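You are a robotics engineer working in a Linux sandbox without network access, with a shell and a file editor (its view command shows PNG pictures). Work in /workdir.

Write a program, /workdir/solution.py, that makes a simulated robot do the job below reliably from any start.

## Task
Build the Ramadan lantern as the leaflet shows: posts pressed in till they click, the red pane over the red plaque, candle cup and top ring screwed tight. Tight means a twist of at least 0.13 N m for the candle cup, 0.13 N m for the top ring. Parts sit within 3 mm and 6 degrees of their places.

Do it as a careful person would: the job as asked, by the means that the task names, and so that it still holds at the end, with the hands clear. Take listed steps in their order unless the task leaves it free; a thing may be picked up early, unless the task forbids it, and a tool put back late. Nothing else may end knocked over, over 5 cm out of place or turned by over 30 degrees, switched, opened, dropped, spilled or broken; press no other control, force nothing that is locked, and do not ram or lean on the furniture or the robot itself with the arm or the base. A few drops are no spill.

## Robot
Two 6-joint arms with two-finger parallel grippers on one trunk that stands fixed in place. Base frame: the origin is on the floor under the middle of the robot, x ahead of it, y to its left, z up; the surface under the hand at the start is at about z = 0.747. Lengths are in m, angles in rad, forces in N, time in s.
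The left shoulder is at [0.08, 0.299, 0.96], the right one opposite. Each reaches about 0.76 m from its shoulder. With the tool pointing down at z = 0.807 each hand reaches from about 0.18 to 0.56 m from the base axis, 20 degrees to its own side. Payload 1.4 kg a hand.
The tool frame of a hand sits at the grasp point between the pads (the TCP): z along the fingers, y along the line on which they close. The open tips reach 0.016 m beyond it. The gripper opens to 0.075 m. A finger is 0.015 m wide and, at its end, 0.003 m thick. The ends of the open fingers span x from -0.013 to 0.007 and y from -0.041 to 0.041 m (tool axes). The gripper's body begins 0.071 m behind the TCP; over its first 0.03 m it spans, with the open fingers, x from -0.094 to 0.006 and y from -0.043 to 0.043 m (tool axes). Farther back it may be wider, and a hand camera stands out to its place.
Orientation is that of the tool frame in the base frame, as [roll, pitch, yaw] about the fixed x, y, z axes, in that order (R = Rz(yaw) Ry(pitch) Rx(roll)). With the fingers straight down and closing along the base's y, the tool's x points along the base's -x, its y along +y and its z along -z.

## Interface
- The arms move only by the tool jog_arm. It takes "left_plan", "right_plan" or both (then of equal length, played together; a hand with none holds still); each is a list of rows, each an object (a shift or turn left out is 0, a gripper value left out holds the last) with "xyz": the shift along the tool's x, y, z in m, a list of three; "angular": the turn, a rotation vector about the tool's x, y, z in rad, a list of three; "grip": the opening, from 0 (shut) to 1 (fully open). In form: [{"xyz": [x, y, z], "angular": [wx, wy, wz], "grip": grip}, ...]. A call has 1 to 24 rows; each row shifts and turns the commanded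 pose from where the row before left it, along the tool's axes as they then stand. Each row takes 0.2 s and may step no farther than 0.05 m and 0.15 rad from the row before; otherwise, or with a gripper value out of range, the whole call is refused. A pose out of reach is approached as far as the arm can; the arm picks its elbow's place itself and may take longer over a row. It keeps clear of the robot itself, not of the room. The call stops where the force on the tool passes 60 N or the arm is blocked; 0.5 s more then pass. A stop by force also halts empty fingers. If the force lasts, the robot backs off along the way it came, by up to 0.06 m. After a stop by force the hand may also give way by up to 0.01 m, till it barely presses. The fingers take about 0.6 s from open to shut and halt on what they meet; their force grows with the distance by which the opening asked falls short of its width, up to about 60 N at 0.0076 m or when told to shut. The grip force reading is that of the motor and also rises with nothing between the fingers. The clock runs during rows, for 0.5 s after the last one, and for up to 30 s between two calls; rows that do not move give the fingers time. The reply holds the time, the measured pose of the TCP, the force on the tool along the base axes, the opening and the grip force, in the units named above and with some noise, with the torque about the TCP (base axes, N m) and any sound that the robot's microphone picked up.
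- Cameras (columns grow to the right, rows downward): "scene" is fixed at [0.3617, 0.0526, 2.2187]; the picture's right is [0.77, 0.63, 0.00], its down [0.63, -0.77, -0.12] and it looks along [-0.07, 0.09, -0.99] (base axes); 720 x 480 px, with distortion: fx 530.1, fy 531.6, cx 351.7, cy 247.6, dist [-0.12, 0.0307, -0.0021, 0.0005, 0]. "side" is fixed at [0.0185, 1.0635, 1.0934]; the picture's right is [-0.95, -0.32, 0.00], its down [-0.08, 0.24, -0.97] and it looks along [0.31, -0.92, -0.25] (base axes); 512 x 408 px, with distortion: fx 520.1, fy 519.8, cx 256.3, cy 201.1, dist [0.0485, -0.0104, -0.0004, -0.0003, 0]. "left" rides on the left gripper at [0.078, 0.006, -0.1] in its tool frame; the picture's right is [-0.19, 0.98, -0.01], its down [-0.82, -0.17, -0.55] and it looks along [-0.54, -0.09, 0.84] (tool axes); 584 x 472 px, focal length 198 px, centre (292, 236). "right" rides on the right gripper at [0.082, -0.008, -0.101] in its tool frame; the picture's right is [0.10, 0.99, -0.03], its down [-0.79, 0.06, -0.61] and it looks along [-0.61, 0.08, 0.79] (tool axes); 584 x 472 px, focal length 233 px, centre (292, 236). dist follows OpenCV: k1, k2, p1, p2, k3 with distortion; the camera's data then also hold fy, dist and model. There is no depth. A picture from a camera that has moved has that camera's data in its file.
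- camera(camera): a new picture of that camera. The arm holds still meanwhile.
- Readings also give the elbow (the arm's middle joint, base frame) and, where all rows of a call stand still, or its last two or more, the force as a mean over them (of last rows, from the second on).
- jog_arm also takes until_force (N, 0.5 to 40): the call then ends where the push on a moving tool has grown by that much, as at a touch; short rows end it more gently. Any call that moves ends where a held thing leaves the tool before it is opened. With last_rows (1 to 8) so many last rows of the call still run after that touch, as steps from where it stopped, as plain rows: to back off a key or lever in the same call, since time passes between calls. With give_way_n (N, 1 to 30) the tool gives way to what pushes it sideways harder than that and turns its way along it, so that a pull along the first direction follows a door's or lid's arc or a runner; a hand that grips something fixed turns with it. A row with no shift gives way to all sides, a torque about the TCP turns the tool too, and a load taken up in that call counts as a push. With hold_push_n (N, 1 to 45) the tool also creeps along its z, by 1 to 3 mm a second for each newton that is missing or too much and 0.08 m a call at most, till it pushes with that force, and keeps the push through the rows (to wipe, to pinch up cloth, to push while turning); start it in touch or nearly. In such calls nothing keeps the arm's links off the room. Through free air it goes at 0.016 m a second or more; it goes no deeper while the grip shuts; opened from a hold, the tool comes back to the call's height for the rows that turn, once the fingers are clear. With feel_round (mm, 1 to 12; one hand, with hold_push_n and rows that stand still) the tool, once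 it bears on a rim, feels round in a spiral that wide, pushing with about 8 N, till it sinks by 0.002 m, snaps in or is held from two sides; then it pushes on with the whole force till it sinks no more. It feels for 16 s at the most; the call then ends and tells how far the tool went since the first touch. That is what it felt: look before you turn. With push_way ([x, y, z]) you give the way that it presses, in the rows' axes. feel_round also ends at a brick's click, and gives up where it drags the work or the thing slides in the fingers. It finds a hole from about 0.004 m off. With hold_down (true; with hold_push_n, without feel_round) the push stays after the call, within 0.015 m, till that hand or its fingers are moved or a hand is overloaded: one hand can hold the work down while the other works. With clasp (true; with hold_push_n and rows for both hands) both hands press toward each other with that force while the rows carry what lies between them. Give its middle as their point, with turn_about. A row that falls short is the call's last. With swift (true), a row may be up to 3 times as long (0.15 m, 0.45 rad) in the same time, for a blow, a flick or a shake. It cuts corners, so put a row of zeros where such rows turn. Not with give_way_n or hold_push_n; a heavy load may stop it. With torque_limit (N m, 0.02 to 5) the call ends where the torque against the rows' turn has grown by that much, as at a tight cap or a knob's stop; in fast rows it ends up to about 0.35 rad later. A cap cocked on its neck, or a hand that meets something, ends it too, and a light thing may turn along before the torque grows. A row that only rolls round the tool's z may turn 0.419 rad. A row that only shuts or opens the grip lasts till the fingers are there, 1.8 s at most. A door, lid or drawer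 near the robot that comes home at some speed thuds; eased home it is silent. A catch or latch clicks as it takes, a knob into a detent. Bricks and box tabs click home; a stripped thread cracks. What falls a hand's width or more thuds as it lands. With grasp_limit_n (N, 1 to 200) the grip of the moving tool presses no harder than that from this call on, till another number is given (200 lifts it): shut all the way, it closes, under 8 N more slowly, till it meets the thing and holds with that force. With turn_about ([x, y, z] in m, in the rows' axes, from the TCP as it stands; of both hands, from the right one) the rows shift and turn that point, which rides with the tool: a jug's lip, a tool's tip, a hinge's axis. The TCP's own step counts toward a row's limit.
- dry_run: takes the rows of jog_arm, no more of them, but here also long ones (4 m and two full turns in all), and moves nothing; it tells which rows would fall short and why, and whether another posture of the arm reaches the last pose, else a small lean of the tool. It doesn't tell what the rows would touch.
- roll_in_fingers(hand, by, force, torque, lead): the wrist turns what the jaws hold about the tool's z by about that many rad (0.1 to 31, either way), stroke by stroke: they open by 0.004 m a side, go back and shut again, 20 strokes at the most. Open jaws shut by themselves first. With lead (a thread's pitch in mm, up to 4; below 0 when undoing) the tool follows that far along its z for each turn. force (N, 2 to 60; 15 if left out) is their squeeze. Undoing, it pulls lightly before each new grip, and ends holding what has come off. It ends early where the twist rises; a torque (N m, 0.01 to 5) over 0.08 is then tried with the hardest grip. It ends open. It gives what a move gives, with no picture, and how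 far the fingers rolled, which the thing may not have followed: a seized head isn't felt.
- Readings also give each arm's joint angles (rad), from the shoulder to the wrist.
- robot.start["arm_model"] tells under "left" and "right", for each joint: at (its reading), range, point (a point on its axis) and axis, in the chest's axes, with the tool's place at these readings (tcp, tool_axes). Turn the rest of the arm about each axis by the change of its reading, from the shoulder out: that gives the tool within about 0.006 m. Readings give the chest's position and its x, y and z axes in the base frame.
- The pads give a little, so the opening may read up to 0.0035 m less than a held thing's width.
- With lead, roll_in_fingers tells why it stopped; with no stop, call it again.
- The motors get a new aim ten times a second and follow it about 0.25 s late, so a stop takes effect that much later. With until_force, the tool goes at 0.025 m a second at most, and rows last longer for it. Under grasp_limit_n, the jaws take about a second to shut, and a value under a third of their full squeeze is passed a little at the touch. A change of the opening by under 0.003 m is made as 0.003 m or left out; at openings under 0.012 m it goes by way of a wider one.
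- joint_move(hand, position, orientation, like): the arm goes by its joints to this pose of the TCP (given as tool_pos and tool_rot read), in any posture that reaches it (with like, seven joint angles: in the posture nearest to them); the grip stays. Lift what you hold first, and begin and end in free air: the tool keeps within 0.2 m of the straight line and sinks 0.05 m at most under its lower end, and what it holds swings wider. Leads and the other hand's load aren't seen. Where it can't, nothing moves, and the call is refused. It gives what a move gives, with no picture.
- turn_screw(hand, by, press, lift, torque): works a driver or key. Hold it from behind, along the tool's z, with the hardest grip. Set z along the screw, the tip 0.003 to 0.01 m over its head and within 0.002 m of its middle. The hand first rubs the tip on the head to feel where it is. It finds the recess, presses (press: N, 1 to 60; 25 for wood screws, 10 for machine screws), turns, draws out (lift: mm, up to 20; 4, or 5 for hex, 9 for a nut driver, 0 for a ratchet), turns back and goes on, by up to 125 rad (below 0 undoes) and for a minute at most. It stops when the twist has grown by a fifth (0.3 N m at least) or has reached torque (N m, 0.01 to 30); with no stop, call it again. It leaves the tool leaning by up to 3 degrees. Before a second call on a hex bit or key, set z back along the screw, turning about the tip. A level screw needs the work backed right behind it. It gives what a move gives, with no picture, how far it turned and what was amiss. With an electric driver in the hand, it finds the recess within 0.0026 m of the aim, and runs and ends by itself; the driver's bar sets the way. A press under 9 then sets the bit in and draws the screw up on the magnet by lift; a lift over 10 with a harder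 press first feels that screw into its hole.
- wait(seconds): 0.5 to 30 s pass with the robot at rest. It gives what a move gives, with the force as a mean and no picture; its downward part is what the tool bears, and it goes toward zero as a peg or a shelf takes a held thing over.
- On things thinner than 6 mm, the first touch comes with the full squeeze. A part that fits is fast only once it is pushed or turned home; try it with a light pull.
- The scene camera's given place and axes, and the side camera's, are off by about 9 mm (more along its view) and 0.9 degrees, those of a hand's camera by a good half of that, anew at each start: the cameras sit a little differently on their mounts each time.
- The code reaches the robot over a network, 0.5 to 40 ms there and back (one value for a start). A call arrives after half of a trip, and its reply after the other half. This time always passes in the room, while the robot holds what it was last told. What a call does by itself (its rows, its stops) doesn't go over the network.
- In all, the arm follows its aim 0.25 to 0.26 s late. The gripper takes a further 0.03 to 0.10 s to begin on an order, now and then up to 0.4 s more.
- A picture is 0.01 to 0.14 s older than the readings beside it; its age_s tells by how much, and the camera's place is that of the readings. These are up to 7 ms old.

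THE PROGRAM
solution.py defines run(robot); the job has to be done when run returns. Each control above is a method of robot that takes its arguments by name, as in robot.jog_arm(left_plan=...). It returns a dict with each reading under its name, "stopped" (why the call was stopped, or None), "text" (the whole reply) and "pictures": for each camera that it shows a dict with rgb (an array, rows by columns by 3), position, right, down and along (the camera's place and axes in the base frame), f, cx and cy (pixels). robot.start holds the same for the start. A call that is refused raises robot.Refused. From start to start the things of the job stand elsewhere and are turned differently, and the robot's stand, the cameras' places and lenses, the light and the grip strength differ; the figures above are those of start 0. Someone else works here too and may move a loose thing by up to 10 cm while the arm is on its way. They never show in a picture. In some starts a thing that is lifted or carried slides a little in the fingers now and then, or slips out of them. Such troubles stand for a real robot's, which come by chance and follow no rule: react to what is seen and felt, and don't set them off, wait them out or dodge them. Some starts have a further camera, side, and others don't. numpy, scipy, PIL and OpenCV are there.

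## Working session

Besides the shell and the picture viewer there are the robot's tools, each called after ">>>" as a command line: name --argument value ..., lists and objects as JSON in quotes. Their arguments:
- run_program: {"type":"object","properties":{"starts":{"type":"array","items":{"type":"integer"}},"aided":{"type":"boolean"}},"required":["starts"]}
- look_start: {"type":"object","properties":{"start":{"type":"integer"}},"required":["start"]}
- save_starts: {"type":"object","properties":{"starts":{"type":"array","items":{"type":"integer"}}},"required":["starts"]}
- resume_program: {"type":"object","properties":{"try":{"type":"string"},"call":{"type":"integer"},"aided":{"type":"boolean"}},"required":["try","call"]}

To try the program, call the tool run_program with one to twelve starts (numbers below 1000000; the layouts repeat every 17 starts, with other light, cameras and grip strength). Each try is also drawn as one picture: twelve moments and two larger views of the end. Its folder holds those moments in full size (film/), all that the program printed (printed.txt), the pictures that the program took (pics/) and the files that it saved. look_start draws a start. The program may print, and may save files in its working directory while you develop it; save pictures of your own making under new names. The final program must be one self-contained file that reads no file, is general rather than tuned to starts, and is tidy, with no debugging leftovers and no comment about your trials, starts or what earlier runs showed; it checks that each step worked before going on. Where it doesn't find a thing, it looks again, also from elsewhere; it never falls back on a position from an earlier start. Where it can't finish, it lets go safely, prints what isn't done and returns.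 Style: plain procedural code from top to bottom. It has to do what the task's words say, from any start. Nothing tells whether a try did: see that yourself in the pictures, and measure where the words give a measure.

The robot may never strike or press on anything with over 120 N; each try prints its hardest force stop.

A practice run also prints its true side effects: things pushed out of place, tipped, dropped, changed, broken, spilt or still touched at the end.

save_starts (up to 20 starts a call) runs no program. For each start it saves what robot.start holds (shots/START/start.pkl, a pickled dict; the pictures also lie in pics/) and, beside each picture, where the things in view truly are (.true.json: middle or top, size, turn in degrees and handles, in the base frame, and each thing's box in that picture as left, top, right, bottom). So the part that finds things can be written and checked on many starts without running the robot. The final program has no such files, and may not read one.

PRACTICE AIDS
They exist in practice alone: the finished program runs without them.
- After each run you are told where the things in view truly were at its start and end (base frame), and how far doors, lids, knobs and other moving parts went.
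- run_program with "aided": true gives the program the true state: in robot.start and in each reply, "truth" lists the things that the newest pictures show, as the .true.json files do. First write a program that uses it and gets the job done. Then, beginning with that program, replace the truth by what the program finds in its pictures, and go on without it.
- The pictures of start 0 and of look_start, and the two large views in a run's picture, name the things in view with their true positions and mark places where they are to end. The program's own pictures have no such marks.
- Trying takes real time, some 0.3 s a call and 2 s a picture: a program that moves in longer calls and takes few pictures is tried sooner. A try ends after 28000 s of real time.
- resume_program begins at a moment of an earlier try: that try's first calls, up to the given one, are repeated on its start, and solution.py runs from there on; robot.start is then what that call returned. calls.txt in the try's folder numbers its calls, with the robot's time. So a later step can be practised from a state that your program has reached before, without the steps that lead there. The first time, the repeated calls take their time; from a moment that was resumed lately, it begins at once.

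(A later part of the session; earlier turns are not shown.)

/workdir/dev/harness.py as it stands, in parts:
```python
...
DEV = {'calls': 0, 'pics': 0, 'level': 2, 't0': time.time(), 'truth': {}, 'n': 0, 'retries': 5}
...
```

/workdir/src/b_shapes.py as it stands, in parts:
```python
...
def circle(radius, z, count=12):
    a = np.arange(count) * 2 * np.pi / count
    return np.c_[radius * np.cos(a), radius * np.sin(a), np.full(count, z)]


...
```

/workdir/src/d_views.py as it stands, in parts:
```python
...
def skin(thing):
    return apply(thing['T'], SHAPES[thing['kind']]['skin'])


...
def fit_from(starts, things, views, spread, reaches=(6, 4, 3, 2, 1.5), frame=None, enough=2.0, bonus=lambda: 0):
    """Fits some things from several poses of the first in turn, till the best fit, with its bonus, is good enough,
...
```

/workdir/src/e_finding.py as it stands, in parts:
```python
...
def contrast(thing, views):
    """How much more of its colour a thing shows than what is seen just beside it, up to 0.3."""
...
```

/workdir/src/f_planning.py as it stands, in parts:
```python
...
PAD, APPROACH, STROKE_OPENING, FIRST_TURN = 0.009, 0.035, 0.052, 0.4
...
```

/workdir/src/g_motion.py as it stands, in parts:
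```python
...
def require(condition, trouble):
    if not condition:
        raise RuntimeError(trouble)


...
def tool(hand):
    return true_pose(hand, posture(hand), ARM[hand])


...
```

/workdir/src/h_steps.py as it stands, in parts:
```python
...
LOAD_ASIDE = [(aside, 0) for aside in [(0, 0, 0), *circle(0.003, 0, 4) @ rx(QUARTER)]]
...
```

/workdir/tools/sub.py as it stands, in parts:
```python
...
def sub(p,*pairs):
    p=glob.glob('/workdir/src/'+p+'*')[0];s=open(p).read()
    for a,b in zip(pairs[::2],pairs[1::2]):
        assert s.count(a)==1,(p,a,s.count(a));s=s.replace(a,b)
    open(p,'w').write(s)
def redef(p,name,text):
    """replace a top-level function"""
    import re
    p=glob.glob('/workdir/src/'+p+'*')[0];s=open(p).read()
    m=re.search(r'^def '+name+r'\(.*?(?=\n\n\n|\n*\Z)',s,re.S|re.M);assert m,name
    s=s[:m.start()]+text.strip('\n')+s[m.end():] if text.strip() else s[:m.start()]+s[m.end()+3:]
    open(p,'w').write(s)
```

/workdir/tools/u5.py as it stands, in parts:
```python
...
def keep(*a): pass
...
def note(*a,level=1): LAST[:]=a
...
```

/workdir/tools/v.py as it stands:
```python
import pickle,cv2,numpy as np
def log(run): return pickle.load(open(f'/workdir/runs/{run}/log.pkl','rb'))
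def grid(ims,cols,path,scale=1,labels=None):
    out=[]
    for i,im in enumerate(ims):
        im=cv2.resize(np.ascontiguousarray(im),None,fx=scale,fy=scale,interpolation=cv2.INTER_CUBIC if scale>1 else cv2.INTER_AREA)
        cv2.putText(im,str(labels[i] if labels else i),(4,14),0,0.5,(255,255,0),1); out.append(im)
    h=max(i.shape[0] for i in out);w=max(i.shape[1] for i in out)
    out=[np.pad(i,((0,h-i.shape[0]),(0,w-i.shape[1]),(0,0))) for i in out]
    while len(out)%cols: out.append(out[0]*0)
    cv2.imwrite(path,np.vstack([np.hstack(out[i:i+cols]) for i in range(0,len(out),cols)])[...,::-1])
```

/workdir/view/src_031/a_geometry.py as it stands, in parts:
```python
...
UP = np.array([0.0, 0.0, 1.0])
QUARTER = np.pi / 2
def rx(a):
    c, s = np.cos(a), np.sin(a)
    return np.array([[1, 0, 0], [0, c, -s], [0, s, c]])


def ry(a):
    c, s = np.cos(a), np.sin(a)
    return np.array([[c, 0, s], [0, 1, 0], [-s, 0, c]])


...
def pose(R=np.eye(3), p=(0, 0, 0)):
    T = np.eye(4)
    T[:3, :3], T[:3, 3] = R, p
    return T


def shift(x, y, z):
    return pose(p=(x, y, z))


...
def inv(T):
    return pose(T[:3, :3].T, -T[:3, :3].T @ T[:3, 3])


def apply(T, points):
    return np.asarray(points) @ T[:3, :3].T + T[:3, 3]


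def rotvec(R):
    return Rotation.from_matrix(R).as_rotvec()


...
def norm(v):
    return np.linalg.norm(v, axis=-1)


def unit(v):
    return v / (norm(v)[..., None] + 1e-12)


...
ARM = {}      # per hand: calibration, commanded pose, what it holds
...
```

```bash
cd /workdir; sed -n 1,290p src/h_steps.py
```

```text
# ---------------------------------------------------------------- looking closer

# How the lantern may have been shifted and turned on the table, and a load in the jaws.
LANTERN_ASIDE = [(aside, 0) for aside in circle(0.006, 0, 5)] + [((0, 0, 0), -0.13 * k) for k in range(-1, 6)]
LANTERN_ASIDE += product(circle(0.013, 0, 8), (0, 0.15, -0.15, -0.3))
LOAD_ASIDE = [(aside, 0) for aside in [(0, 0, 0), *circle(0.003, 0, 4) @ rx(QUARTER)]]
LOAD_ASIDE += product([(0, 0, 0), *circle(0.007, 0, 6) @ rx(QUARTER)], (0, 0.09, -0.09, 0.2, -0.2))
LOAD_ASIDE += product([(0, 0, 0), *circle(0.014, 0, 8) @ rx(QUARTER)], (0, 0.15, -0.15, 0.33, -0.33, 0.5, -0.5))
SEEN = 0.45   # the share of a thing's edges that has to be met


def park(hand):
    travel(hand, PARKED[hand], 0)


def look_around(hand, points, others, count, known=(), steep=0, floor=0.0):
    """Views of some points from sides as unlike each other, and some known ones, as the hand can find over a floor."""
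    options, views, known = viewpoints(hand, points, others, solids_now(OTHER[hand]), floor), [], list(known)
    if reading(hand, 'width') < 0.07:
        set_jaws(hand, OPEN)
    while options and len(views) < count:
        options.sort(key=lambda option: option[0] * abs(option[2][2]) ** steep
                     * min([1.5] + [norm(np.cross(option[2], way) * [1, 1, 3]) for way in known]))
        _, q, way = options.pop()
        if route(hand, posture(hand), q, OPEN, room_for(hand), None, 0 if views else 20):
            travel(hand, q, 2)
            views.append({**look(hand), 'slack': 1.0})
            known.append(way)
    require(views, f'the {hand} hand finds no place to look from')
    return views


def look_at(points, others, count, floor=0.0, steep=0):
    """Views of some points from the nearer of the empty hands."""
    hands = sorted((hand for hand in HANDS if not ARM[hand]['load']), key=lambda hand: norm(points.mean(0) - foot(hand)))
    park(OTHER[hands[0]])
    return look_around(hands[0], points, others, count, steep=steep, floor=floor)


def loose_parts():
    return [thing for thing in all_but(*WORLD['built'], *(arm['load'] for arm in ARM.values())) if thing['kind'] in GRIPS]


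def look_closer(thing):
    """Fits a part to close views; tells whether it is about where it was thought to be. Notes which of its
    neighbours have gone."""
    views = look_at(skin(thing)[::3], all_but(thing), 3, skin(thing)[:, 2].max())
    before = thing['T']  # DEV
    score = settle(thing, views)
    note('closer', thing['name'], score, (thing['T'] - before)[:3, 3] * 1000, np.degrees(rotvec((thing['T'] @ inv(before))[:3, :3])))  # DEV
    keep('closer' + thing['name'], views)  # DEV
    for other in loose_parts():
        plain = [view for view in views if share_seen(view, skin(other)[::3], all_but(other)) > 0.8]
        if other is not thing and plain and norm(middle(other) - middle(thing)) < 0.2:
            other['gone'] = fit([other], plain, (2, 2, 1, 0.3, 0.3, 2), (4, 3, 2))[0] < 0.3
            note('   gone', other['name'], level=1 if other['gone'] else 9)  # DEV
    thing['gone'] = score < 0.62
    return not thing['gone']


def locate(name):
    """Looks for a part where it was last seen, round that place, then all over the bench."""
    spots, views = list(apply(bench()[0], [(x, 0.25, 0) for x in (0.7, 0.45, 0.95, 0.2)])), []
    if name in THINGS:
        last = np.r_[middle(THINGS[name])[:2], WORLD['table']]
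        spots = sorted([last, *spots], key=lambda spot: norm(spot - last))
        if look_closer(THINGS[name]):
            return THINGS[name]
    for spot in spots:
        views += look_at(spot + circle(0.14, 0.02), [], 6, WORLD['table'] + 0.135, steep=2)
        keep('search' + name, views)  # DEV
        if not find_parts([name], views, patch_around(spot, 0.21), fallen=True) and look_closer(THINGS[name]):
            return THINGS[name]
    require(False, f'the {name} is not to be seen')


def on_table(T):
    return pose(rz(bearing(T[:, 0])), [*T[:2, 3], WORLD['table']])


def find_lantern():
    """Finds the lantern anew, from over it, when it has been moved."""
    built, before = WORLD['built'], THINGS['plinth']['T']
    top = max(skin(thing)[:, 2].max() for thing in built)
    views = look_at(before[:3, 3] + circle(0.14, 0.02), [], 6, top, steep=1)
    keep('lantern', views)  # DEV
    move_to(built, raised(before, -1))
    patch = patch_around(before[:3, 3], 0.21)
    places = places_by_body('plinth', [np.eye(3)], patch, colour_volume(views, 'brass', patch, LAYERS) ** 3)
    starts = [on_table(T) @ pose(rz(k * QUARTER)) for T in [before, *places] for k in range(4)]
    score = fit_from(starts, built, views[:3], (6, 6, 2, 0.3, 0.3, 15), (8, 6, 4, 3, 2),
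                     bonus=lambda: 0.04 * (built[0]['T'][:3, 0] @ before[:3, 0] - 1))
    note('found lantern', score, (built[0]['T'] - before)[:3, 3] * 1000)  # DEV
    built[0]['gone'] = score < SEEN or not (turn_to_plaque(views) or built[0]['T'][:3, 0] @ before[:3, 0] > 0.9)
    if built[0]['gone']:
        move_to(built, before)
    require(not built[0]['gone'], 'the lantern or its plaque is not to be seen')


def register(views):
    """Fits the lantern to each view in turn, and moves the earlier views along with it."""
    plinth, built = THINGS['plinth'], WORLD['built']
    for n, view in enumerate(views):
        before, top = plinth['T'], middle(built[-1])
        starts = [before] + [on_table(before) @ pose(rz(turn), aside) for aside, turn in LANTERN_ASIDE]
        score = fit_from(starts, built, [view], (4, 4, 2, 0.4, 0.4, 3), enough=0.74,
                         bonus=lambda: np.interp(norm(middle(built[-1]) - top), [0.003, 0.013], [0, -0.15]))
        note('   lantern', view['hand'], WORLD['fits'], score, (plinth['T'] - before)[:3, 3] * 1000, np.degrees(rotvec((plinth['T'] @ inv(before))[:3, :3])), level=2)  # DEV
        plinth['gone'] = score < SEEN - 0.03
        if plinth['gone']:
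            move_to(built, before)
            keep('nolantern', views)  # DEV
        require(not plinth['gone'], 'the lantern is not where it was')
        for earlier in views[:n]:
            earlier['T'] = plinth['T'] @ inv(before) @ earlier['T']
        for hand in {earlier['hand'] for earlier in views[:n]} - {view['hand']}:
            ARM[hand]['amend'] = plinth['T'] @ inv(before) @ ARM[hand]['amend']
    return views


def measure_load(hand, views):
    """Measures how the load lies in the hand. A slide along its length shows only at its ends, so each is tried."""
    thing, T = ARM[hand]['load'], tool(hand)
    before, across = thing['T'], unit(np.cross(T[:3, 1], thing['T'][:3, 2]))
    pads = pose(np.column_stack([across, T[:3, 1], np.cross(across, T[:3, 1])]), apply(T, PAD * UP))
    spread = (2, 1.5, 2, 1.2, 3, 10 if thing['kind'] in ('ring', 'roof') else 1.2)

    def bonus():
        return contrast(thing, views) - 2 * norm((thing['T'] - before)[:3, 3])

    starts = [pads @ pose(ry(turn), aside) @ inv(pads) @ before for aside, turn in LOAD_ASIDE]
    fit_from(starts, [thing], views, spread, frame=pads, enough=0.88, bonus=bonus)
    fits = WORLD['fits']  # DEV
    starts = [thing['T'] @ shift(0, 0, along) for along in np.arange(-0.024, 0.013, 0.003)]
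    score = fit_from(starts, [thing], views, spread, (3, 2, 1.5), pads, bonus=bonus)
    slid = inv(before) @ thing['T']
    note('   held', fits, score, slid[:3, 3] * 1000, np.degrees(rotvec(slid[:3, :3])), level=2)  # DEV
    keep('measure', views)  # DEV
    require(score > 0.4, f"the {thing['name']} can't be made out in the hand")
    thing['hold'] = inv(T) @ thing['T']
    require(norm(slid[:3, 3]) < 0.012 and slid[2, 2] > np.cos(0.15), f"the {thing['name']} has slid in the jaws")


def measure(hand):
    """Measures with both cameras where the lantern stands and how the load lies in the hand."""
    measure_load(hand, register([look(OTHER[hand]), look(hand)]))


def on_plinth(seats):
    return [THINGS['plinth']['T'] @ seat for seat in seats]


def misfit(thing, seat):
    """Where a part's foot is, seen from its seat."""
    return (inv(THINGS['plinth']['T'] @ seat) @ thing['T'])[:3, 3]


# ---------------------------------------------------------------- taking and passing

def rise(hand, height, way=UP):
    """Draws the tool away in a straight line, as far as the arm allows."""
    T = ARM[hand]['goal']
    while height > 0 and joints_for(hand, shift(*0.005 * way) @ T, 0.01) is not None:
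        T, height = shift(*0.005 * way) @ T, height - 0.005
    if T is not ARM[hand]['goal']:
        glide(hand, T)


def way_out(hand, T, thing, way):
    """How far the open jaws have to go from a pose to be clear of a part."""
    jaws, own, back = apply(T, gripper(hand, 0)['skin']), solids_of([thing]), APPROACH
    while distance(jaws + back * way, own).min() < 0.01 and joints_for(hand, shift(*(back + 0.005) * way) @ T) is not None:
        back += 0.005
    return back


def close_on(thing, option, way):
    """Comes to a part against a way, looks at it once more, and grips it."""
    hand, T = option['hand'], thing['T'] @ option['at']
    set_jaws(hand, option['opening'])
    back = way_out(hand, T, thing, way)
    travel(hand, joints_for(hand, shift(*back * way) @ T, 0.01), 2)
    views = [look(hand)]
    before = thing['T']  # DEV
    score = fit([thing], views, (3, 3, 1, 0.3, 0.3, 1), (6, 4, 3, 2))[0]
    note('pregrasp', score, contrast(thing, views), (thing['T'] - before)[:3, 3] * 1000)  # DEV
    keep('pregrasp', views)  # DEV
    T = thing['T'] @ option['at']
    WORLD['missed'].append(T)
    require(holder() or score + max(contrast(thing, views), 0) > 0.35, f"the {thing['name']} is no longer there")
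    home_in(hand, shift(*(back - 0.007) * way) @ T, 1.5 * MM)
    home_in(hand, shift(*0.005 * way) @ T, 0.8 * MM)
    glide(hand, T, 0.003)
    set_jaws(hand, 0, 30 if thing['kind'] == 'candle' else 200)
    brief(hand, 'gripped', option['width'])  # DEV
    width = reading(hand, 'width')
    require(width > 0.001 and abs(width + 0.0008 - option['width']) < 0.004, f"the {thing['name']} isn't in the jaws")
    WORLD['missed'].pop()
    thing.update(hold=option['hold'], width=width, fast=False)
    ARM[OTHER[hand]]['load'], ARM[hand]['load'] = None, thing


def let_go(hand, thing, way=UP):
    """Opens the jaws, wide where they have to pass the ring's loop, and draws them off a part."""
    ARM[hand]['load'] = None
    set_jaws(hand, STROKE_OPENING if thing['kind'] == 'ring' and thing['T'][2, 2] > 0.7 else reading(hand, 'width') + 0.012)
    rise(hand, way_out(hand, tool(hand), thing, way), way)


def hand_over(giver, option, T):
    """Holds the load out at a pose, where the other hand looks at it and takes it."""
    thing, taker = ARM[giver]['load'], option['hand']
    note('handover', giver, apply(option['at'], PAD * UP) * 1000, option['at'][:3, 2])  # DEV
    park(taker)
    travel(giver, joints_for(giver, T), 2)
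    measure_load(giver, look_around(taker, skin(thing)[::3], all_but(thing), 3))
    close_on(thing, option, -(thing['T'] @ option['at'])[:3, 2])
    let_go(giver, thing, -tool(giver)[:3, 2])
    park(giver)


def put_down(hand, T):
    note('putdown', T[:3, 3], T[:3, 2])  # DEV
    park(OTHER[hand])
    travel(hand, joints_for(hand, raised(T, APPROACH)))
    home_in(hand, raised(T, 0.006), MM)
    glide(hand, T, 0.002, still=1)
    let_go(hand, ARM[hand]['load'])


def holder():
    return next((hand for hand in HANDS if ARM[hand]['load']), None)


def regrip(seats):
    """Passes the load to the other hand, or sets it down another way round, if it can't be put in as it is held.
    Tells whether it did."""
    hand = holder()
    thing = ARM[hand]['load']
    cost = place_option(thing['kind'], hand, thing['hold'], seats, obstacles(all_but(thing)))[0]
    if cost < HAND_OVER:
        return False
    meeting = hand_over_option(thing, hand, seats) if thing['kind'] in LONG else None
    if meeting:
        hand_over(hand, *meeting)
        return True
    better, T = resting_option(thing, hand, seats)
    if better < cost:
        put_down(hand, T)
    return better < cost


# ---------------------------------------------------------------- placing

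def bring(hand, seats):
    """Carries the load over the handiest of some seats, turned as suits the hand, and sets the other camera on it."""
    thing = ARM[hand]['load']
    park(OTHER[hand])
    cost, T = place_option(thing['kind'], hand, thing['hold'], seats, room_for(hand))
    require(cost < np.inf, f"the {thing['name']} can't be put in with this grip")
    travel(hand, joints_for(hand, raised(T @ inv(thing['hold']), DEPTH[thing['kind']] * WORLD['mm'] + 0.02)))
    points = apply(thing['T'], np.vstack([square(0.01, 0.01), square(0.01, -0.015), square(0.03, -0.01)]))
    own = unit(points.mean(0) - (tool(hand) @ ARM[hand]['mount'])[:3, 3])
    look_around(OTHER[hand], points, all_but(thing), 1, [own])
    return inv(THINGS['plinth']['T']) @ T


def over(hand, seat, height):
    """The tool's pose that holds the load at a height over its seat."""
    return THINGS['plinth']['T'] @ raised(seat, height) @ inv(ARM[hand]['load']['hold'])


def start_in(hand, seat):
    """Sets the load into the mouth of its seat."""
    thing = ARM[hand]['load']
    mouth = DEPTH[thing['kind']] * WORLD['mm']
    measure(hand)
    home_in(hand, over(hand, seat, mouth + 0.005), MM)
    for tries in range(8):
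        measure(hand)
        note('   at', misfit(thing, seat) * 1000 - [0, 0, mouth * 1000])  # DEV
        aside = shift(*rz(2.4 * tries)[:, 0] * 0.5 * MM * np.sqrt(tries)) @ seat
        home_in(hand, over(hand, aside, mouth + 0.002))
        glide(hand, over(hand, aside, mouth - 0.005), MM, still=1)
        brief(hand, '   tap', misfit(thing, seat) * 1000 - [0, 0, mouth * 1000])  # DEV
        measure(hand)
        note('   seen', misfit(thing, seat) * 1000 - [0, 0, mouth * 1000])  # DEV
        if misfit(thing, seat)[2] < mouth - 0.0025 and norm(misfit(thing, seat)[:2]) < 0.003:
```

```bash
cd /workdir; sed -n 290,560p src/h_steps.py
```

```text
        if misfit(thing, seat)[2] < mouth - 0.0025 and norm(misfit(thing, seat)[:2]) < 0.003:
            return
        glide(hand, over(hand, seat, mouth + 0.004))
    require(False, f"the {thing['name']} doesn't go in")


def push_home(hand, seat):
    """Lowers the load to the bottom of its seat; a post is pressed till it clicks."""
    thing = ARM[hand]['load']
    for height in misfit(thing, seat)[2] * np.array([0.92, 0.8, 0.55, 0.25, 0] if thing['kind'] == 'pane' else [0]):
        glide(hand, over(hand, seat, height), 0.003)
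        brief(hand, '   down', misfit(thing, seat) * 1000)  # DEV
        require(misfit(thing, seat)[2] < height + 0.005, f"the {thing['name']} sticks")
    if thing['kind'] == 'post':
        for force in (6, 11, 17, 24, 32, 40, 48):
            if not thing['fast']:
                glide(hand, over(hand, seat, 0), force=force, still=1)
                brief(hand, '   press', force)  # DEV
        glide(hand, over(hand, seat, 0))
        require(thing['fast'], f"the {thing['name']} doesn't click")


def seen_in_seat(thing, seat, views):
    """Whether some views show a part in its seat. If so, and if it has clicked where it should, it counts as
    part of the lantern from now on."""
    before, nut = thing['T'], thing['kind'] in SCREWED
    register(views)
    starts = [seat @ pose(rz(k * np.pi / 6), 0.004 * UP) for k in range(6)] if nut else [seat]
    score = fit_from([before, *on_plinth(starts)], [thing], views, (2, 2, 4, 1.5, 1.5, 6)) + contrast(thing, views)
    off = inv(*on_plinth([seat])) @ thing['T']
    note('seated', thing['name'], score, off[:3, 3] * 1000, np.degrees(rotvec(off[:3, :3])))  # DEV
    keep('seated' + thing['name'], views)  # DEV
    sits = norm(off[:2, 3]) < 0.003 and off[2, 3] < (0.0075 if nut else 0.003) and off[2, 2] > np.cos(0.1)
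    if score < SEEN + 0.07 or not sits or thing['kind'] == 'post' and not thing['fast']:
        thing['T'] = before if score < SEEN + 0.07 else thing['T']
        return False
    thing['T'] = THINGS['plinth']['T'] @ seat @ (pose(rz(bearing(off[:, 0])), off[2, 3] * UP) if nut else pose())
    WORLD['built'].append(thing)
    return True


def left_in_seat(thing, seats):
    """Looks from all sides whether a part that left the hand near one of some seats sits in it."""
    for seat, T in zip(seats, on_plinth(seats)):
        if 'hold' in thing and norm((T - thing['T'])[:2, 3]) < 0.025:
            return seen_in_seat(thing, seat, look_at(skin({**thing, 'T': T})[::3], all_but(thing), 3))
    return False


def pick_up(name, seats):
    """Finds a part and takes it in the grasp that suits some seats best."""
    thing = locate(name)
    for other in loose_parts():
        if other.get('gone'):
            locate(other['name'])
    cost, option = transfer(thing['kind'], pick_options(thing), seats, obstacles(all_but(thing)))
    require(cost < np.inf, f'no hand can take the {name}')
    note('option', cost, option['hand'], np.degrees(np.arccos(-option['at'][2, 2])), apply(option['at'], PAD * UP) / WORLD['mm'])  # DEV
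    hand = option['hand']
    park(OTHER[hand])
    close_on(thing, option, UP)
    glide(hand, raised(ARM[hand]['goal'], 0.025), 0.004)
    rise(hand, 0.1)


def put_on(name):
    """Takes a part and puts it into its seat."""
    seats = seats_for(name)
    if not holder() and name in THINGS and left_in_seat(THINGS[name], seats):
        return
    for _ in range(4):
        if not holder():
            pick_up(name, on_plinth(seats))
        if not regrip(on_plinth(seats)):
            break
    hand, thing = holder(), THINGS[name]
    require(hand, f'no good grip on the {name} is found')
    seat = bring(hand, on_plinth(seats))
    checkpoint('over' + name, (hand, seat))  # DEV
    start_in(hand, seat)
    if name in SCREWED:
        thing['fast'] = True
        twist(hand, middle(thing), FIRST_TURN, 3)
        glide(hand, ARM[hand]['goal'])
    else:
        push_home(hand, seat)
    let_go(hand, thing)
    require(seen_in_seat(thing, seat, [look(OTHER[hand]), look(hand)]), f"the {name} doesn't seem to sit right")
    tell(thing['kind'], name, 'plinth')  # DEV


# ---------------------------------------------------------------- screwing

TIGHT = 0.25   # N m more than it takes to run a nut down; the job asks for 0.13


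def grip_point(thing):
    return apply(thing['T'], (GRIPS['cup'][0][0] if thing['kind'] == 'cup' else LOOP_MIDDLE + 2) * WORLD['mm'] * UP)


def reach_for(hand, thing, heading, tilt):
    """Brings the open jaws round the cup or the ring on the lantern."""
    park(OTHER[hand])
    set_jaws(hand, STROKE_OPENING)
    travel(hand, joints_for(hand, raised(grasp(grip_point(thing), heading, tilt), APPROACH), 0.01))
    register([look(hand)])
    glide(hand, raised(grasp(grip_point(thing), heading, tilt), APPROACH - 0.005))
    glide(hand, grasp(grip_point(thing), heading, tilt), 0.008)


def get_hold(hand, thing, heading, tilt):
    """Grips the cup or the ring on its stud. The jaws turn the ring's loop flat or crosswise to them."""
    views = register([look(hand)])
    before = thing['T']  # DEV
    score = fit([thing], views, (0.01, 0.01, 1, 0.01, 0.01, 5), frame=thing['T'])[0]
    note('   on stud', score, misfit(thing, seat_of(thing['name'])) * 1000, np.degrees(rotvec((thing['T'] @ inv(before))[:3, :3])))  # DEV
    keep('stud', views)  # DEV
    tell(thing['name'], 'plinth')  # DEV
    home_in(hand, grasp(grip_point(thing), heading, tilt), 0.8 * MM)
    set_jaws(hand, 0)
    require(score > 0.2 and reading(hand, 'width') > 0.002, f"the {thing['name']} isn't in the jaws")
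    thing['T'] = thing['T'] @ pose(rz(heading + QUARTER * (reading(hand, 'width') > 0.02) - bearing(thing['T'][:, 0])))


def stroke(hand, thing, angle, torques, snug=False):
    """Turns a nut by up to an angle, in short steps once it is snug. A push keeps the plinth from turning along.
    Returns how far it was turned and whether it is tight."""
    turned, excess, push = 0, [0, 0], 22
    while turned < angle - 0.01 and sum(excess[-2:]) < 2 * TIGHT:
        free = excess[-1] < 0.08 and not snug
        step, push = min(0.37 if free else 0.05, angle - turned), min(push + 2 * (not free), 38)
        twist(hand, grip_point(thing), step, 10 if free else push)
        thing['T'], turned = thing['T'] @ pose(rz(-step)), turned + step
        torques.append(reading(hand, 'wrist_torque')[2])
        excess.append(torques[-1] - min(np.median(torques + [0.05] * 20), 0.1))
    note('stroke', hand, angle, torques[2 - len(excess):], reading(hand, 'width'), reading(hand, 'force'))  # DEV
    twist(hand, grip_point(thing), -0.1 * excess[-1])
    return turned - 0.1 * excess[-1], sum(excess[-2:]) >= 2 * TIGHT


def screw_tight(name):
    thing, torques = THINGS[name], []
    room = obstacles(all_but(thing))
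    (worth, tilt, first, last), hand = max((stroke_option(hand, grip_point(thing), room), hand) for hand in HANDS)
    note('strokes', hand, worth, tilt)  # DEV
    require(worth > 0, f'no hand can turn the {name}')
    heading = (first + last) / 2
    reach_for(hand, thing, heading, tilt)
    for _ in range(30):
        start = first - (first - bearing(thing['T'][:, 0])) % QUARTER * (name == 'ring')
        twist(hand, grip_point(thing), heading - start)
        get_hold(hand, thing, start, tilt)
        turned, tight = stroke(hand, thing, start - last, torques)
        heading = start - turned
        set_jaws(hand, STROKE_OPENING)
        if tight:
            twist(hand, grip_point(thing), heading - (first + last) / 2)
            rise(hand, 0.04)
            fit([thing], register([look(hand)]), (0.01, 0.01, 1, 0.01, 0.01, 5), frame=thing['T'])
            tell(name, 'plinth', 'roof')  # DEV
            note('down by', misfit(thing, seat_of(name)) * 1000)  # DEV
            require(misfit(thing, seat_of(name))[2] < 0.0035, f'the {name} jams before it is down')
            return
    require(False, f"the {name} doesn't get tight")


def move_plinth():
    """Carries the plinth by its cup, just over the table, to where the hands reach it well. Turns it clockwise
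    only, and feels whether the cup is still tight."""
    plinth, cup, spot = THINGS['plinth'], THINGS['cup'], building_spot()
    room, ways = obstacles(all_but(plinth, cup)), []
    for hand, tilt, turn in product(HANDS, (0.25, 0, 0.5, 0.75), np.linspace(-1.8, 1.8, 13)):
        heading = bearing(middle(cup) - foot(hand)) + turn
        at = inv(plinth['T']) @ grasp(grip_point(cup), heading, tilt)
        cost = sum(cost_of(hand, T @ at, (0, APPROACH), STROKE_OPENING, room)
                   for T in (plinth['T'], spot, spot @ pose(rz(-FIRST_TURN))))
        ways.append((cost + (tilt - 0.25) ** 2 + 0.02 * turn ** 2, hand, heading, tilt))
    cost, hand, heading, tilt = min(ways)
    note('slide', cost, hand, (spot - plinth['T'])[:3, 3] * 1000, rotvec((spot @ inv(plinth['T']))[:3, :3]))  # DEV
    if cost < np.inf:
        reach_for(hand, cup, heading, tilt)
        get_hold(hand, cup, heading, tilt)
        at = inv(plinth['T']) @ ARM[hand]['goal']
        for T in (raised(plinth['T'], 0.008), raised(spot, 0.008), spot):
            glide(hand, T @ at, 0.006)
            move_to(WORLD['built'], on_table(tool(hand) @ inv(at)))
            brief(hand, 'carried', off_goal(hand) * 1000)  # DEV
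        _, tight = stroke(hand, cup, FIRST_TURN, [], snug=True)
        let_go(hand, cup)
        register([look(hand)])
        tell('cup', 'plinth')  # DEV
        require(tight, 'the cup has come loose')


# ---------------------------------------------------------------- the job

def back_off():
    """Lifts the hands clear; they let go of all but a loose load."""
    for hand in sorted(HANDS, key=lambda hand: bool(ARM[hand]['load'])):
        load, fingers = ARM[hand]['load'], apply(tool(hand), [PAD * UP])
        nearest = min(THINGS.values(), key=lambda thing: distance(fingers, solids_of([thing]))[0], default=None)
        if load and not load['fast']:
            rise(hand, max(skin(thing)[:, 2].max() for thing in WORLD['built']) + 0.03 - skin(load)[:, 2].min())
        elif nearest and distance(fingers, solids_of([nearest]))[0] < 0.025:
            let_go(hand, nearest, -tool(hand)[:3, 2] if nearest is ARM[OTHER[hand]]['load'] else UP)


def persist(step, *arguments, tries=8):
    """Does a step, and begins it anew if something goes wrong; tells whether it got done."""
    for _ in range(tries):
        try:
            back_off()
            if WORLD['built'] and THINGS['plinth'].get('gone'):
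                find_lantern()
            step(*arguments)
            return True
        except (RuntimeError, WORLD['robot'].Refused) as trouble:
            print(f'Trouble: {trouble}.')
            WORLD['troubles'] += 1
            checkpoint(f"trouble{DEV['calls']}")  # DEV
    return False


def leave():
    """Sets down what a hand still holds, and takes the hands away."""
    if holder():
        cost, T = resting_option(ARM[holder()]['load'], holder())
        require(cost < np.inf, 'there is no place to set the load down')
        put_down(holder(), T)
    for hand in HANDS:
        park(hand)


def mount(name):
    WORLD['built'] = [thing for thing in WORLD['built'] if thing['name'] != name]
    put_on(name)
    if name in SCREWED:
        screw_tight(name)


def build():
    """Puts the parts on in the leaflet's order; returns those that it couldn't."""
    posts = sorted(POSTS, key=lambda name: min(norm(middle(THINGS[name]) - foot(hand)) for hand in HANDS) if name in THINGS else 1)
    names = ['cup', 'candle', *posts, *WORLD['panes'], 'roof', 'ring']
    for n, name in enumerate(names):
        if name in WORLD.setdefault('done', []): continue  # DEV
        done = persist(mount, name)
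        if done and name == 'cup':
            done = persist(move_plinth, tries=2) or persist(mount, name)
        if not done:
            return names[n:]
        WORLD['done'].append(name)  # DEV
        checkpoint(name)  # DEV
    return []


def run(robot):
    wake(robot)
    undone = build() if persist(survey, []) else ['whole lantern']
    persist(leave)
    print('Not done: the ' + ', '.join(undone) + '.' if undone else 'The lantern is built.')
```

```bash
cd /workdir; cat tools/u5.py; cat tools/env.py; cat tools/sub.py; cat tools/mk.py; ls runs | tail -20; ls dev tools
```

```text
exec(open('/workdir/tools/env.py').read())
def keep(*a): pass
LAST=[]
def note(*a,level=1): LAST[:]=a
part=int(sys.argv[1]);rng=np.random.default_rng(part);rows={};ims=[];tt=[]
F=sorted(glob.glob('runs/03*/keep_*measure.pkl'))
for f in F[part::4]:
    if 'start37' in f and 470<int(f.split('keep_')[1][:4])<560: continue
    views=load_keep(f)
    if len(views)!=2: continue
    hand=holder();t=ARM[hand]['load'];T=t['T'];G=tool(hand)
    s0=fit([t],views,(.01,)*6,(1.5,))[0],contrast(t,views)
    slide=rng.uniform(5,18)*MM*(1 if t['kind'] in LONG else 0.5);turn=rng.normal(0,0.12)
    if len(sys.argv)>2: slide=turn=0
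    t['T']=about(apply(G,PAD*UP),rotmat(G[:3,1]*turn))@raised(T,slide)
    t0=time.time();msg=''
    try: measure_load(hand,views)
    except RuntimeError as e: msg=str(e)
    tt.append(time.time()-t0)
    err=(inv(G)@t['T']-inv(G)@T)[:3,3]*1000
    rows.setdefault(t['kind'],[]).append(norm(err)>2.5)
    if norm(err)>2.5:
        print(len(ims)//2,f[5:-12],t['kind'],f"({slide*1000:.0f},{turn:.2f})",LAST[1],((t['T']-T)[:3,3]*1000).round(),np.array(s0),np.array([fit([t],views,(.01,)*6,(1.5,))[0],contrast(t,views)]))
        ims+=[draw(v,[t],size=260,pad=20) for v in views]
print({k:f'{sum(r)}/{len(r)}' for k,r in rows.items()},'time',np.mean(tt))
if part==0 and ims: grid(ims[:28],7,'view/a.png')
import os
os.environ['OPENBLAS_NUM_THREADS']='1'
import sys,glob,pickle,time
sys.path.insert(0,'/workdir/tools')
from v import grid
for f in sorted(glob.glob('/workdir/src/*.py')): exec(compile(open(f).read(),f,'exec'))
cv2.setNumThreads(1)
np.set_printoptions(precision=2,suppress=True,linewidth=200)
VERB=[1]
def note(*a,level=1):
    if level<=VERB[0]: print(*[round(float(x),3) if isinstance(x,(float,np.floating)) else x for x in a])
def short(n): return n.replace('lantern ', '').replace(' glass pane', '').replace('corner ', '').replace('candle cup', 'cup').replace('top ', '')
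def load_survey(s):
    arm,views=pickle.load(open(sorted(glob.glob(f'/workdir/runs/*_start{s}/survey.pkl'))[0],'rb'))
    ARM.clear();SHAPES.clear();THINGS.clear();WORLD.clear();ARM.update(arm);WORLD['errors']=np.zeros(48)
    for h in HANDS: ARM[h].update(arm_from(np.zeros(24),h))
    WORLD.update(furniture=TRUNK,missed=[],troubles=0,table=0.75)
    for v in views: v['other']=(PARKED[OTHER[v['hand']]],0.075);v['slack']=0.2
    place_views(views);make_shapes(1.0)
    th={}
    for v in views:
        for t in v.pop('truth') or []:
            L=th.setdefault(short(t['name']),[])
            if all(norm(np.array(t['centre'])-u['centre'])>0.01 for u in L): L.append(t)
    return views,th
def load_cal(s):
    views,th=load_survey(s);arm,WORLD['errors'],P=pickle.load(open(f'/workdir/view/cal/{s}.pkl','rb'));[ARM[h].update(arm_from(x,h)) for h,x in zip(HANDS,WORLD['errors'].reshape(2,-1))];place_views(views)
    return views,th,P
def draw(v,things,zoom=4,pad=14,size=360):
    M=[]
    for t in things:
        o=outline(t['kind'],apply(inv(t['T']),v['T'][:3,3]));M.append(apply(t['T'],o[:,:3]))
    M=np.vstack(M);ok=~hidden(M,v['T'][:3,3],np.vstack([solids_of(things),in_the_way(v,all_but(*things))]))
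    uv=project(v,M);a=np.clip(uv.min(0)-pad,0,[570,460]).astype(int);b=np.clip(uv.max(0)+pad,a+8,[584,472]).astype(int)
    zoom=size/max(b-a)
    im=cv2.resize((255*(v['rgb'][a[1]:b[1],a[0]:b[0]]/255.)**0.8).astype(np.uint8),None,fx=zoom,fy=zoom,interpolation=cv2.INTER_CUBIC)
    for p in (uv[ok]-a+0.5)*zoom-0.5:
        if np.abs(p).max()<5000: cv2.circle(im,tuple(np.round(p*16).astype(int)),12,(0,255,255),-1,cv2.LINE_AA,4)
    return im[::-1,::-1]
def load_stage(s,tag='p'):
    views,th,P=load_cal(s);a,w,t=pickle.load(open(f'/workdir/view/cal/{tag}{s}.pkl','rb'))[:3];ARM.update(a);WORLD.update(w);THINGS.update(t);place_views(views);make_shapes(w['mm']/MM)
    return views,th,P
def load_state(path):
    calls,arm,world,things,extra=pickle.load(open(path if path[0]=='/' or path.startswith('runs') else '/workdir/runs/'+path,'rb'))
    ARM.clear();SHAPES.clear();THINGS.clear();WORLD.clear();ARM.update(arm);WORLD.update(world);THINGS.update(things);make_shapes(WORLD['mm']/MM);WORLD.setdefault('missed',[]);WORLD.setdefault('troubles',0)
    return extra
def load_keep(path,first=0):
    views=load_state(path);d=os.path.dirname(path if path[0]=='/' or path.startswith('runs') else '/workdir/runs/'+path)
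    F=sorted((f for f in glob.glob(d+'/pics/*.png') if '/000_' not in f),key=lambda f:int(os.path.basename(f).split('_')[0]))
    for v in views: v.setdefault('slack',1.0 if 'closer' in path else 0.2);v['rgb']=cv2.imread(F[v['pic']])[...,::-1].copy()
    return views
import glob
def sub(p,*pairs):
    p=glob.glob('/workdir/src/'+p+'*')[0];s=open(p).read()
    for a,b in zip(pairs[::2],pairs[1::2]):
        assert s.count(a)==1,(p,a,s.count(a));s=s.replace(a,b)
    open(p,'w').write(s)
def redef(p,name,text):
    """replace a top-level function"""
    import re
    p=glob.glob('/workdir/src/'+p+'*')[0];s=open(p).read()
    m=re.search(r'^def '+name+r'\(.*?(?=\n\n\n|\n*\Z)',s,re.S|re.M);assert m,name
    s=s[:m.start()]+text.strip('\n')+s[m.end():] if text.strip() else s[:m.start()]+s[m.end()+3:]
    open(p,'w').write(s)
"""mk.py final | mk.py dev [experiment.py]"""
import sys,glob
src=''.join(open(f).read() for f in sorted(glob.glob('/workdir/src/*.py')))
if sys.argv[1]=='final':
    src=''.join(l for l in src.splitlines(True) if not l.rstrip().endswith('# DEV'))
else:
    src="import os\nos.environ['OPENBLAS_NUM_THREADS']='1'\n"+src+open('/workdir/dev/harness.py').read()
    if len(sys.argv)>2: src+=open(sys.argv[2]).read()
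    src+='''
_run = run
def run(robot):
    import sys
    out = sys.stdout; sys.stdout = open('log.txt', 'w')
    try: _run(Proxy(robot))
    except Exception: print(traceback.format_exc())
    checkpoint('end'); sys.stdout.close(); sys.stdout = out
    L = [l for l in open('log.txt') if not l.startswith('#') and not l.startswith('  ') and l.strip()]
    print('built', [t['name'] for t in WORLD['built']]); print(''.join(L)[-500:])
'''
open('/workdir/solution.py','w').write(src)
compile(src,'solution.py','exec')
020_start17
021_start17
022_start17
023_start17
024_start17
025_start17
026_start17
027_start17
028_start18
028_start19
028_start22
028_start34
029_start19
029_start34
030_start21
030_start25
031_start35
031_start37
031_start40
031_start41
dev:
aid.py
base.py
cal.py
edge.py
harness.py
x1.py
x2.py
x3.py
x4.py
x5.py
x6.py
x7.py
y1.py
z1.py
z2.py
z3.py
z4.py
z5.py
z6.py
z7.py
z8.py
z9.py

tools:
__pycache__
ba.py
cal2.py
cal3.py
det.py
dummy.py
env.py
kin.py
lg.py
mk.py
mont.py
old.py
plan.py
prof.py
rect.py
show.py
sl.py
sub.py
summ.py
t1.py
t10.py
t2.py
t3.py
t4.py
t5.py
t6.py
t7.py
t8.py
t9.py
truth.py
u1.py
u2.py
u3.py
u4.py
u5.py
u6.py
v.py
```

```bash
cd /workdir; cat dev/harness.py; cat tools/lg.py tools/sl.py; (timeout 500 python3 tools/u5.py 0 > view/u5_0.txt 2>&1 & timeout 500 python3 tools/u5.py 1 nopert > view/u5_1.txt 2>&1; wait); cat view/u5_0.txt view/u5_1.txt
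```

```text
import os, pickle, time, traceback
np.set_printoptions(precision=2, suppress=True, linewidth=220)
cv2.setNumThreads(1)
DEV = {'calls': 0, 'pics': 0, 'level': 2, 't0': time.time(), 'truth': {}, 'n': 0, 'retries': 5}
def short(n): return n.replace('lantern ', '').replace(' glass pane', '').replace('corner ', '').replace('candle cup', 'cup').replace('top ', '')
def note(*a, level=1):
    if level <= DEV['level']: print(f"#{DEV['calls']}", *[round(float(x), 3) if isinstance(x, (float, np.floating)) else x for x in a], flush=True)
class Proxy:
    def __init__(self, robot): self.robot = robot; self.start = robot.start; self.Refused = robot.Refused
    def __getattr__(self, name):
        def call(**kw):
            r = getattr(self.robot, name)(**kw); DEV['calls'] += 1; DEV['pics'] += name == 'camera'
            if name == 'camera' and r.get('truth'): DEV['truth'] = r['truth']
            extra = {k: v for k, v in r.items() if not k.startswith(('left_', 'right_', 'chest')) and 'allow a turn' not in k and k not in ('text', 'pictures', 'truth', 'time', 'arm_model') and v is not None}
            if extra and name != 'camera': note('   >>', str(extra)[:400])
            return r
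        return call
def tell(*names):
    note('   TRUE', [(short(t['name']), t['centre'], t.get('yaw'), t.get('tilt')) for t in DEV['truth'] if short(t['name']) in names])
def state():
    return (DEV['calls'], ARM, {k: v for k, v in WORLD.items() if k != 'robot'} | {'reply': {k: v for k, v in WORLD['reply'].items() if k != 'pictures'}}, THINGS)
def checkpoint(tag, extra=None):
    DEV['n'] = DEV['n'] + 1 if tag.startswith('trouble') else DEV['n'] if tag.startswith('over') else 0
    if DEV['n'] > DEV['retries']: raise KeyError('too many troubles')
    pickle.dump(state() + (extra,), open(f"state_{tag.replace(' ', '')}.pkl", 'wb'))
    note(f"== {tag}: sim {WORLD['reply']['time']:.0f}s real {time.time() - DEV['t0']:.0f}s cpu {time.process_time():.0f}s pics {DEV['pics']}")
def keep(tag, views):
    small = [{**v, 'rgb': None} for v in views]
    pickle.dump(state() + (small,), open(f"keep_{DEV['calls']:04d}_{tag.replace(' ', '')}.pkl", 'wb'))
_look = look
def look(hand):
    v = _look(hand); v['pic'] = DEV['pics'] - 1; return v
def restore(robot, path):
    DEV['calls'], arm, world, things, extra = pickle.load(open('/workdir/runs/' + path, 'rb'))
    ARM.update(arm); WORLD.update(world, robot=robot); THINGS.update(things); make_shapes(WORLD['mm'] / MM)
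    [a.setdefault('amend', np.eye(4)) for a in ARM.values()]; WORLD.setdefault('missed', []); WORLD.setdefault('troubles', 0)
    return extra
def brief(hand, *tag):
    r = WORLD['reply']
    note(*tag, 'F', np.array(r.get(hand + '_mean force', r[hand + '_force'])), 'M', r[hand + '_wrist_torque'], 'w', r[hand + '_width'])
"""compact digest of a run's log"""
import sys,re,glob
for d in sorted(sum([glob.glob(f'/workdir/runs/{a}*') for a in sys.argv[1:]],[])):
    print('=====',d.split('/')[-1]);cur=[];lan=[];held=[];taps=0;st=[];fmax=0
    for l in open(d+'/log.txt'):
        w=l.replace('[',' ').replace(']',' ').split()
        if not w: continue
        if not l.startswith('#'):
            if not l.startswith('  ') and 'Traceback' not in l: cur.append('!!'+l.strip()[:110])
            continue
        k=w[1]
        if k=='closer': cur.append('cl'+[x for x in w[2:] if '.' in x][0][:4])
        elif k=='option': cur.append(f'{w[3][0]}{float(w[4]):.0f}/{w[2][:4]}')
        elif k=='pregrasp': cur.append(f'pg{w[2][:4]}+{w[3][:4]}')
        elif k=='gripped': cur.append('w'+w[-1][2:])
        elif k=='lantern': lan.append((float(w[4]),int(w[3])))
        elif k=='held': held.append((float(w[3]),int(w[2])))
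        elif k=='tap': taps+=1
        elif k=='seated':
            v=[x for x in w[2:] if '.' in x];cur.append('seat'+v[0][:4]+' z'+v[3])
        elif k=='stroke': st.append(l)
        elif k=='strokes': cur.append(' '.join(w[1:]))
        elif k=='>>' and 'snap' not in l: cur.append('>>'+l[10:70].strip())
        elif k=='==':
            if w[2].startswith(('over','on','trouble')): continue
            if st: cur.append(f"{len(st)} strokes "+' '.join(re.search(r'\[(.*?)\]',st[-1]).group(1).replace(',','').split()[-6:]))
            if lan: cur.append('lan %.2f/%d'%(min(lan)[0],max(t for _,t in lan)))
            if held: cur.append('held %.2f/%d taps %d F%.0f'%(min(held)[0],max(t for _,t in held),taps,fmax))
            i=w.index('sim');print(w[0],' '.join(w[2:i]),w[i+1],(w[i+3]+' '+w[i+5] if w[2]=='end:' else ''),' '.join(cur));cur=[];lan=[];held=[];taps=0;st=[];fmax=0
        if 'F' in w and k in('tap','down'): i=w.index('F');fmax=max(fmax,*[abs(float(x)) for x in w[i+1:i+4]])
import glob,re,sys,numpy as np
for f in sorted(glob.glob('/workdir/runs/*/log.txt')):
    if len(sys.argv)>1 and f.split('/')[3][:3]<sys.argv[1]: continue
    cur='';out=[];n=0
    for l in open(f):
        w=l.replace('[',' ').replace(']',' ').split()
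        if len(w)>2 and w[1]=='closer': cur=w[2]
        if len(w)>2 and w[1]=='gripped': n+=1
        if 'slipped' in l and l.startswith('Trouble'): out.append(f'{cur} OUT')
        if len(w)>8 and w[1]=='held':
            v=np.array(w[-6:],float)
            if np.linalg.norm(v[:3])>4.5 or abs(v[3:5]).max()>4: out.append(f'{cur}{w[0]} {v[:3].round().astype(int)}{v[3:5].round().astype(int)}')
    print(f.split('/')[3],n,'; '.join(out[:7]))
0 030_start21/keep_0340 candle (6,0.01) 10 [-0.  0.  8.] [0.53 0.05] [0.74 0.02]
1 030_start21/keep_0396 post (16,0.04) 0 [-0. -0. -3.] [0.83 0.3 ] [0.81 0.3 ]
2 030_start21/keep_0482 post (13,0.11) 0 [-5. -7.  0.] [0.84 0.3 ] [0.67 0.3 ]
3 030_start21/keep_0536 post (12,-0.15) 2 [ 9. 11.  5.] [0.8 0.3] [0.62 0.3 ]
4 030_start25/keep_0699 pane (12,0.04) 0 [-2.  1.  8.] [0.65 0.3 ] [0.73 0.3 ]
5 030_start25/keep_0727 pane (11,-0.02) 0 [0. 0. 9.] [0.7 0.3] [0.86 0.3 ]
6 031_start35/keep_0449 post (8,0.24) 8 [-3. 11. -1.] [0.86 0.3 ] [0.53 0.3 ]
7 031_start37/keep_0344 candle (6,-0.06) 102 [  1.   0. -10.] [0.65 0.03] [0.61 0.14]
8 031_start37/keep_0574 post (8,0.16) 0 [ -9. -14.  14.] [0.82 0.3 ] [0.66 0.3 ]
9 031_start41/keep_0488 post (6,0.16) 5 [-9. -3. 16.] [0.8 0.3] [0.57 0.3 ]
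{'cup': '0/4', 'candle': '2/5', 'post': '6/16', 'pane': '2/16', 'roof': '0/5', 'ring': '0/4'} time 1.212599458694458
0 030_start21/keep_0344 candle (0,0.00) 30 [-0.  0. 12.] [0.61 0.11] [0.78 0.05]
1 030_start25/keep_0429 post (0,0.00) 0 [1. 3. 0.] [0.87 0.3 ] [0.88 0.3 ]
2 030_start25/keep_0642 pane (0,0.00) 1 [ 5. -1.  0.] [0.56 0.3 ] [0.75 0.3 ]
3 030_start25/keep_0705 pane (0,0.00) 0 [ 0.  0. 13.] [0.64 0.3 ] [0.83 0.3 ]
4 030_start25/keep_0730 pane (0,0.00) 0 [ 0.  0. 13.] [0.65 0.3 ] [0.8 0.3]
5 030_start25/keep_0809 pane (0,0.00) 0 [ 0.  0. -3.] [0.75 0.3 ] [0.73 0.3 ]
6 031_start41/keep_0356 post (0,0.00) 0 [ -0.  -0. -11.] [0.76 0.21] [0.75 0.25]
{'cup': '0/5', 'candle': '1/4', 'post': '2/16', 'pane': '4/17', 'roof': '0/4', 'ring': '0/5'} time 0.8532173493329216
```

```bash
cd /workdir; cat > /tmp/e1.py <<'EOF'
import sys; sys.path.insert(0,'/workdir/tools')
from sub import *
sub('h_','''# How the lantern may have been shifted and turned on the table, and a load in the jaws.
''','''# How the lantern may have been shifted and turned on the table, and how a load may have swung or slid in the jaws.
''','''LOAD_ASIDE = [(aside, 0) for aside in [(0, 0, 0), *circle(0.003, 0, 4) @ rx(QUARTER)]]
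LOAD_ASIDE += product([(0, 0, 0), *circle(0.007, 0, 6) @ rx(QUARTER)], (0, 0.09, -0.09, 0.2, -0.2))
LOAD_ASIDE += product([(0, 0, 0), *circle(0.014, 0, 8) @ rx(QUARTER)], (0, 0.15, -0.15, 0.33, -0.33, 0.5, -0.5))
''','''LOAD_ASIDE = ([pose(ry(0.045 * k)) for k in range(-9, 10)], [shift(0, 0, 0.003 * k) for k in range(-8, 6)],
              [shift(0.0025 * k, 0, 0) @ pose(ry(turn * k)) for k in range(-4, 5) for turn in (0, 0.04)])
''')
redef('h_','measure_load','''
def measure_load(hand, views):
    """Measures how the load lies in the hand, trying each way in which it can move between the pads."""
    thing, T = ARM[hand]['load'], tool(hand)
    before, outside = thing['T'], skin(thing)
    spread = (2, 1.5, 2, 1.2, 3, 10 if thing['kind'] in ('ring', 'roof') else 1.2)

    def moved():
        return norm(skin(thing) - outside).mean()

    for n, moves in enumerate(3 * LOAD_ASIDE):
        across = unit(np.cross(T[:3, 1], thing['T'][:3, 2]))
        pads = pose(np.column_stack([across, T[:3, 1], np.cross(across, T[:3, 1])]), apply(T, PAD * UP))
        if n < len(LOAD_ASIDE) or moved() > 0.003:
            score = fit_from([pads @ move @ inv(pads) @ thing['T'] for move in moves], [thing], views, spread, (3.5, 2, 1.5),
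                             pads, bonus=lambda: contrast(thing, views) / 2 - np.interp(moved(), [0.002, 0.006], [0, 0.05]))
    slid = inv(before) @ thing['T']
    note('   held', 0, score, slid[:3, 3] * 1000, np.degrees(rotvec(slid[:3, :3])), level=2)  # DEV
    keep('measure', views)  # DEV
    require(score > 0.35, f"the {thing['name']} can't be made out in the hand")
    thing['hold'] = inv(T) @ thing['T']
    require(norm(slid[:3, 3]) < 0.012 and slid[2, 2] > np.cos(0.15), f"the {thing['name']} has slid in the jaws")
''')
EOF
python3 /tmp/e1.py; (timeout 560 python3 tools/u5.py 0 > view/u5_0.txt 2>&1 & timeout 560 python3 tools/u5.py 1 nopert > view/u5_1.txt 2>&1; wait); cat view/u5_0.txt view/u5_1.txt
```

```text
0 030_start21/keep_0340 candle (6,0.01) 0 [-0.  0.  8.] [0.53 0.05] [0.74 0.02]
1 030_start25/keep_0478 post (14,0.03) 0 [ 0. -0. 13.] [0.77 0.3 ] [0.7 0.3]
2 030_start25/keep_0699 pane (12,0.04) 0 [-0.  1.  8.] [0.65 0.3 ] [0.82 0.3 ]
3 030_start25/keep_0727 pane (11,-0.02) 0 [0. 0. 9.] [0.7 0.3] [0.86 0.3 ]
4 031_start37/keep_0344 candle (6,-0.06) 0 [  1.   0. -11.] [0.65 0.03] [0.6  0.13]
5 031_start37/keep_0960 ring (9,0.11) 0 [ 8. -5.  6.] [0.73 0.3 ] [0.58 0.3 ]
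{'cup': '0/4', 'candle': '2/5', 'post': '1/16', 'pane': '2/16', 'roof': '0/5', 'ring': '1/4'} time 7.927884211540222
0 030_start21/keep_0344 candle (0,0.00) 0 [-0.  0. 12.] [0.61 0.11] [0.76 0.04]
1 030_start21/keep_0615 pane (0,0.00) 0 [ 1.  3. -0.] [0.77 0.3 ] [0.81 0.3 ]
2 030_start25/keep_0429 post (0,0.00) 0 [1. 3. 0.] [0.87 0.3 ] [0.88 0.3 ]
3 030_start25/keep_0642 pane (0,0.00) 0 [ 5. -1.  0.] [0.56 0.3 ] [0.77 0.3 ]
4 030_start25/keep_0705 pane (0,0.00) 0 [-0.  0. 13.] [0.64 0.3 ] [0.83 0.3 ]
5 030_start25/keep_0730 pane (0,0.00) 0 [ 0.  0. 13.] [0.65 0.3 ] [0.8 0.3]
6 031_start37/keep_0721 pane (0,0.00) 0 [4. 6. 0.] [0.66 0.3 ] [0.86 0.3 ]
{'cup': '0/5', 'candle': '1/4', 'post': '1/16', 'pane': '5/17', 'roof': '0/4', 'ring': '0/5'} time 3.060739091798371
```

```bash
cd /workdir; grep -n -A14 "closer candle" runs/030_start21/log.txt | cut -c1-220 | head -40; grep -c "home" runs/03*/log.txt; grep "home" runs/03*/log.txt | cut -c1-160 | head -60
```

```text
93:#306 closer candle 0.858 [-0.99  0.8   1.48] [ 0.08 -0.01 -0.29]
94-#306 option 3.818 left 63.726
95-#309 pregrasp 0.624 0.149 [0.27 1.38 0.45]
96-#325 gripped 0.021 F [-3.26 -0.36  1.17] M [-0.01, 0.06, 0.03] w 0.019
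97-#331 == overcandle: sim 475s real 683s cpu 99s pics 73
98-#333    lantern right 0 0.859 [-1.36  4.01  0.44] [0.16 0.2  0.2 ]
99-#333    lantern left 3 0.727 [ 1.37 -2.87  0.11] [ 0.09 -0.23 -0.01]
100-#333    held 8 0.547 [7.99 2.46 0.81] [ 2.26 -1.63  0.08]
101-#340    lantern right 0 0.869 [0.01 0.05 0.02] [ 0.02  0.01 -0.01]
102-#340    lantern left 2 0.75 [-0.14 -0.92  0.19] [-0.11  0.02 -0.2 ]
103-#340    held 10 0.531 [ 0.04 -0.44  3.29] [ 0.16  0.   -0.08]
104-#340    at [0.34 0.69 8.72]
105-#342    tap [-0.95  0.45 -4.46] F [-0.8  0.2  1.1] M [0.01, 0.02, 0.0] w 0.019
106-#344    lantern right 0 0.851 [ 0.01  0.08 -0.12] [ 0.05 -0.03 -0.01]
107-#344    lantern left 4 0.723 [-0.14  1.5  -0.  ] [-0.01  0.01  0.34]
runs/030_start21/log.txt:0
runs/030_start25/log.txt:0
runs/031_start35/log.txt:0
runs/031_start37/log.txt:0
runs/031_start40/log.txt:0
runs/031_start41/log.txt:0
```

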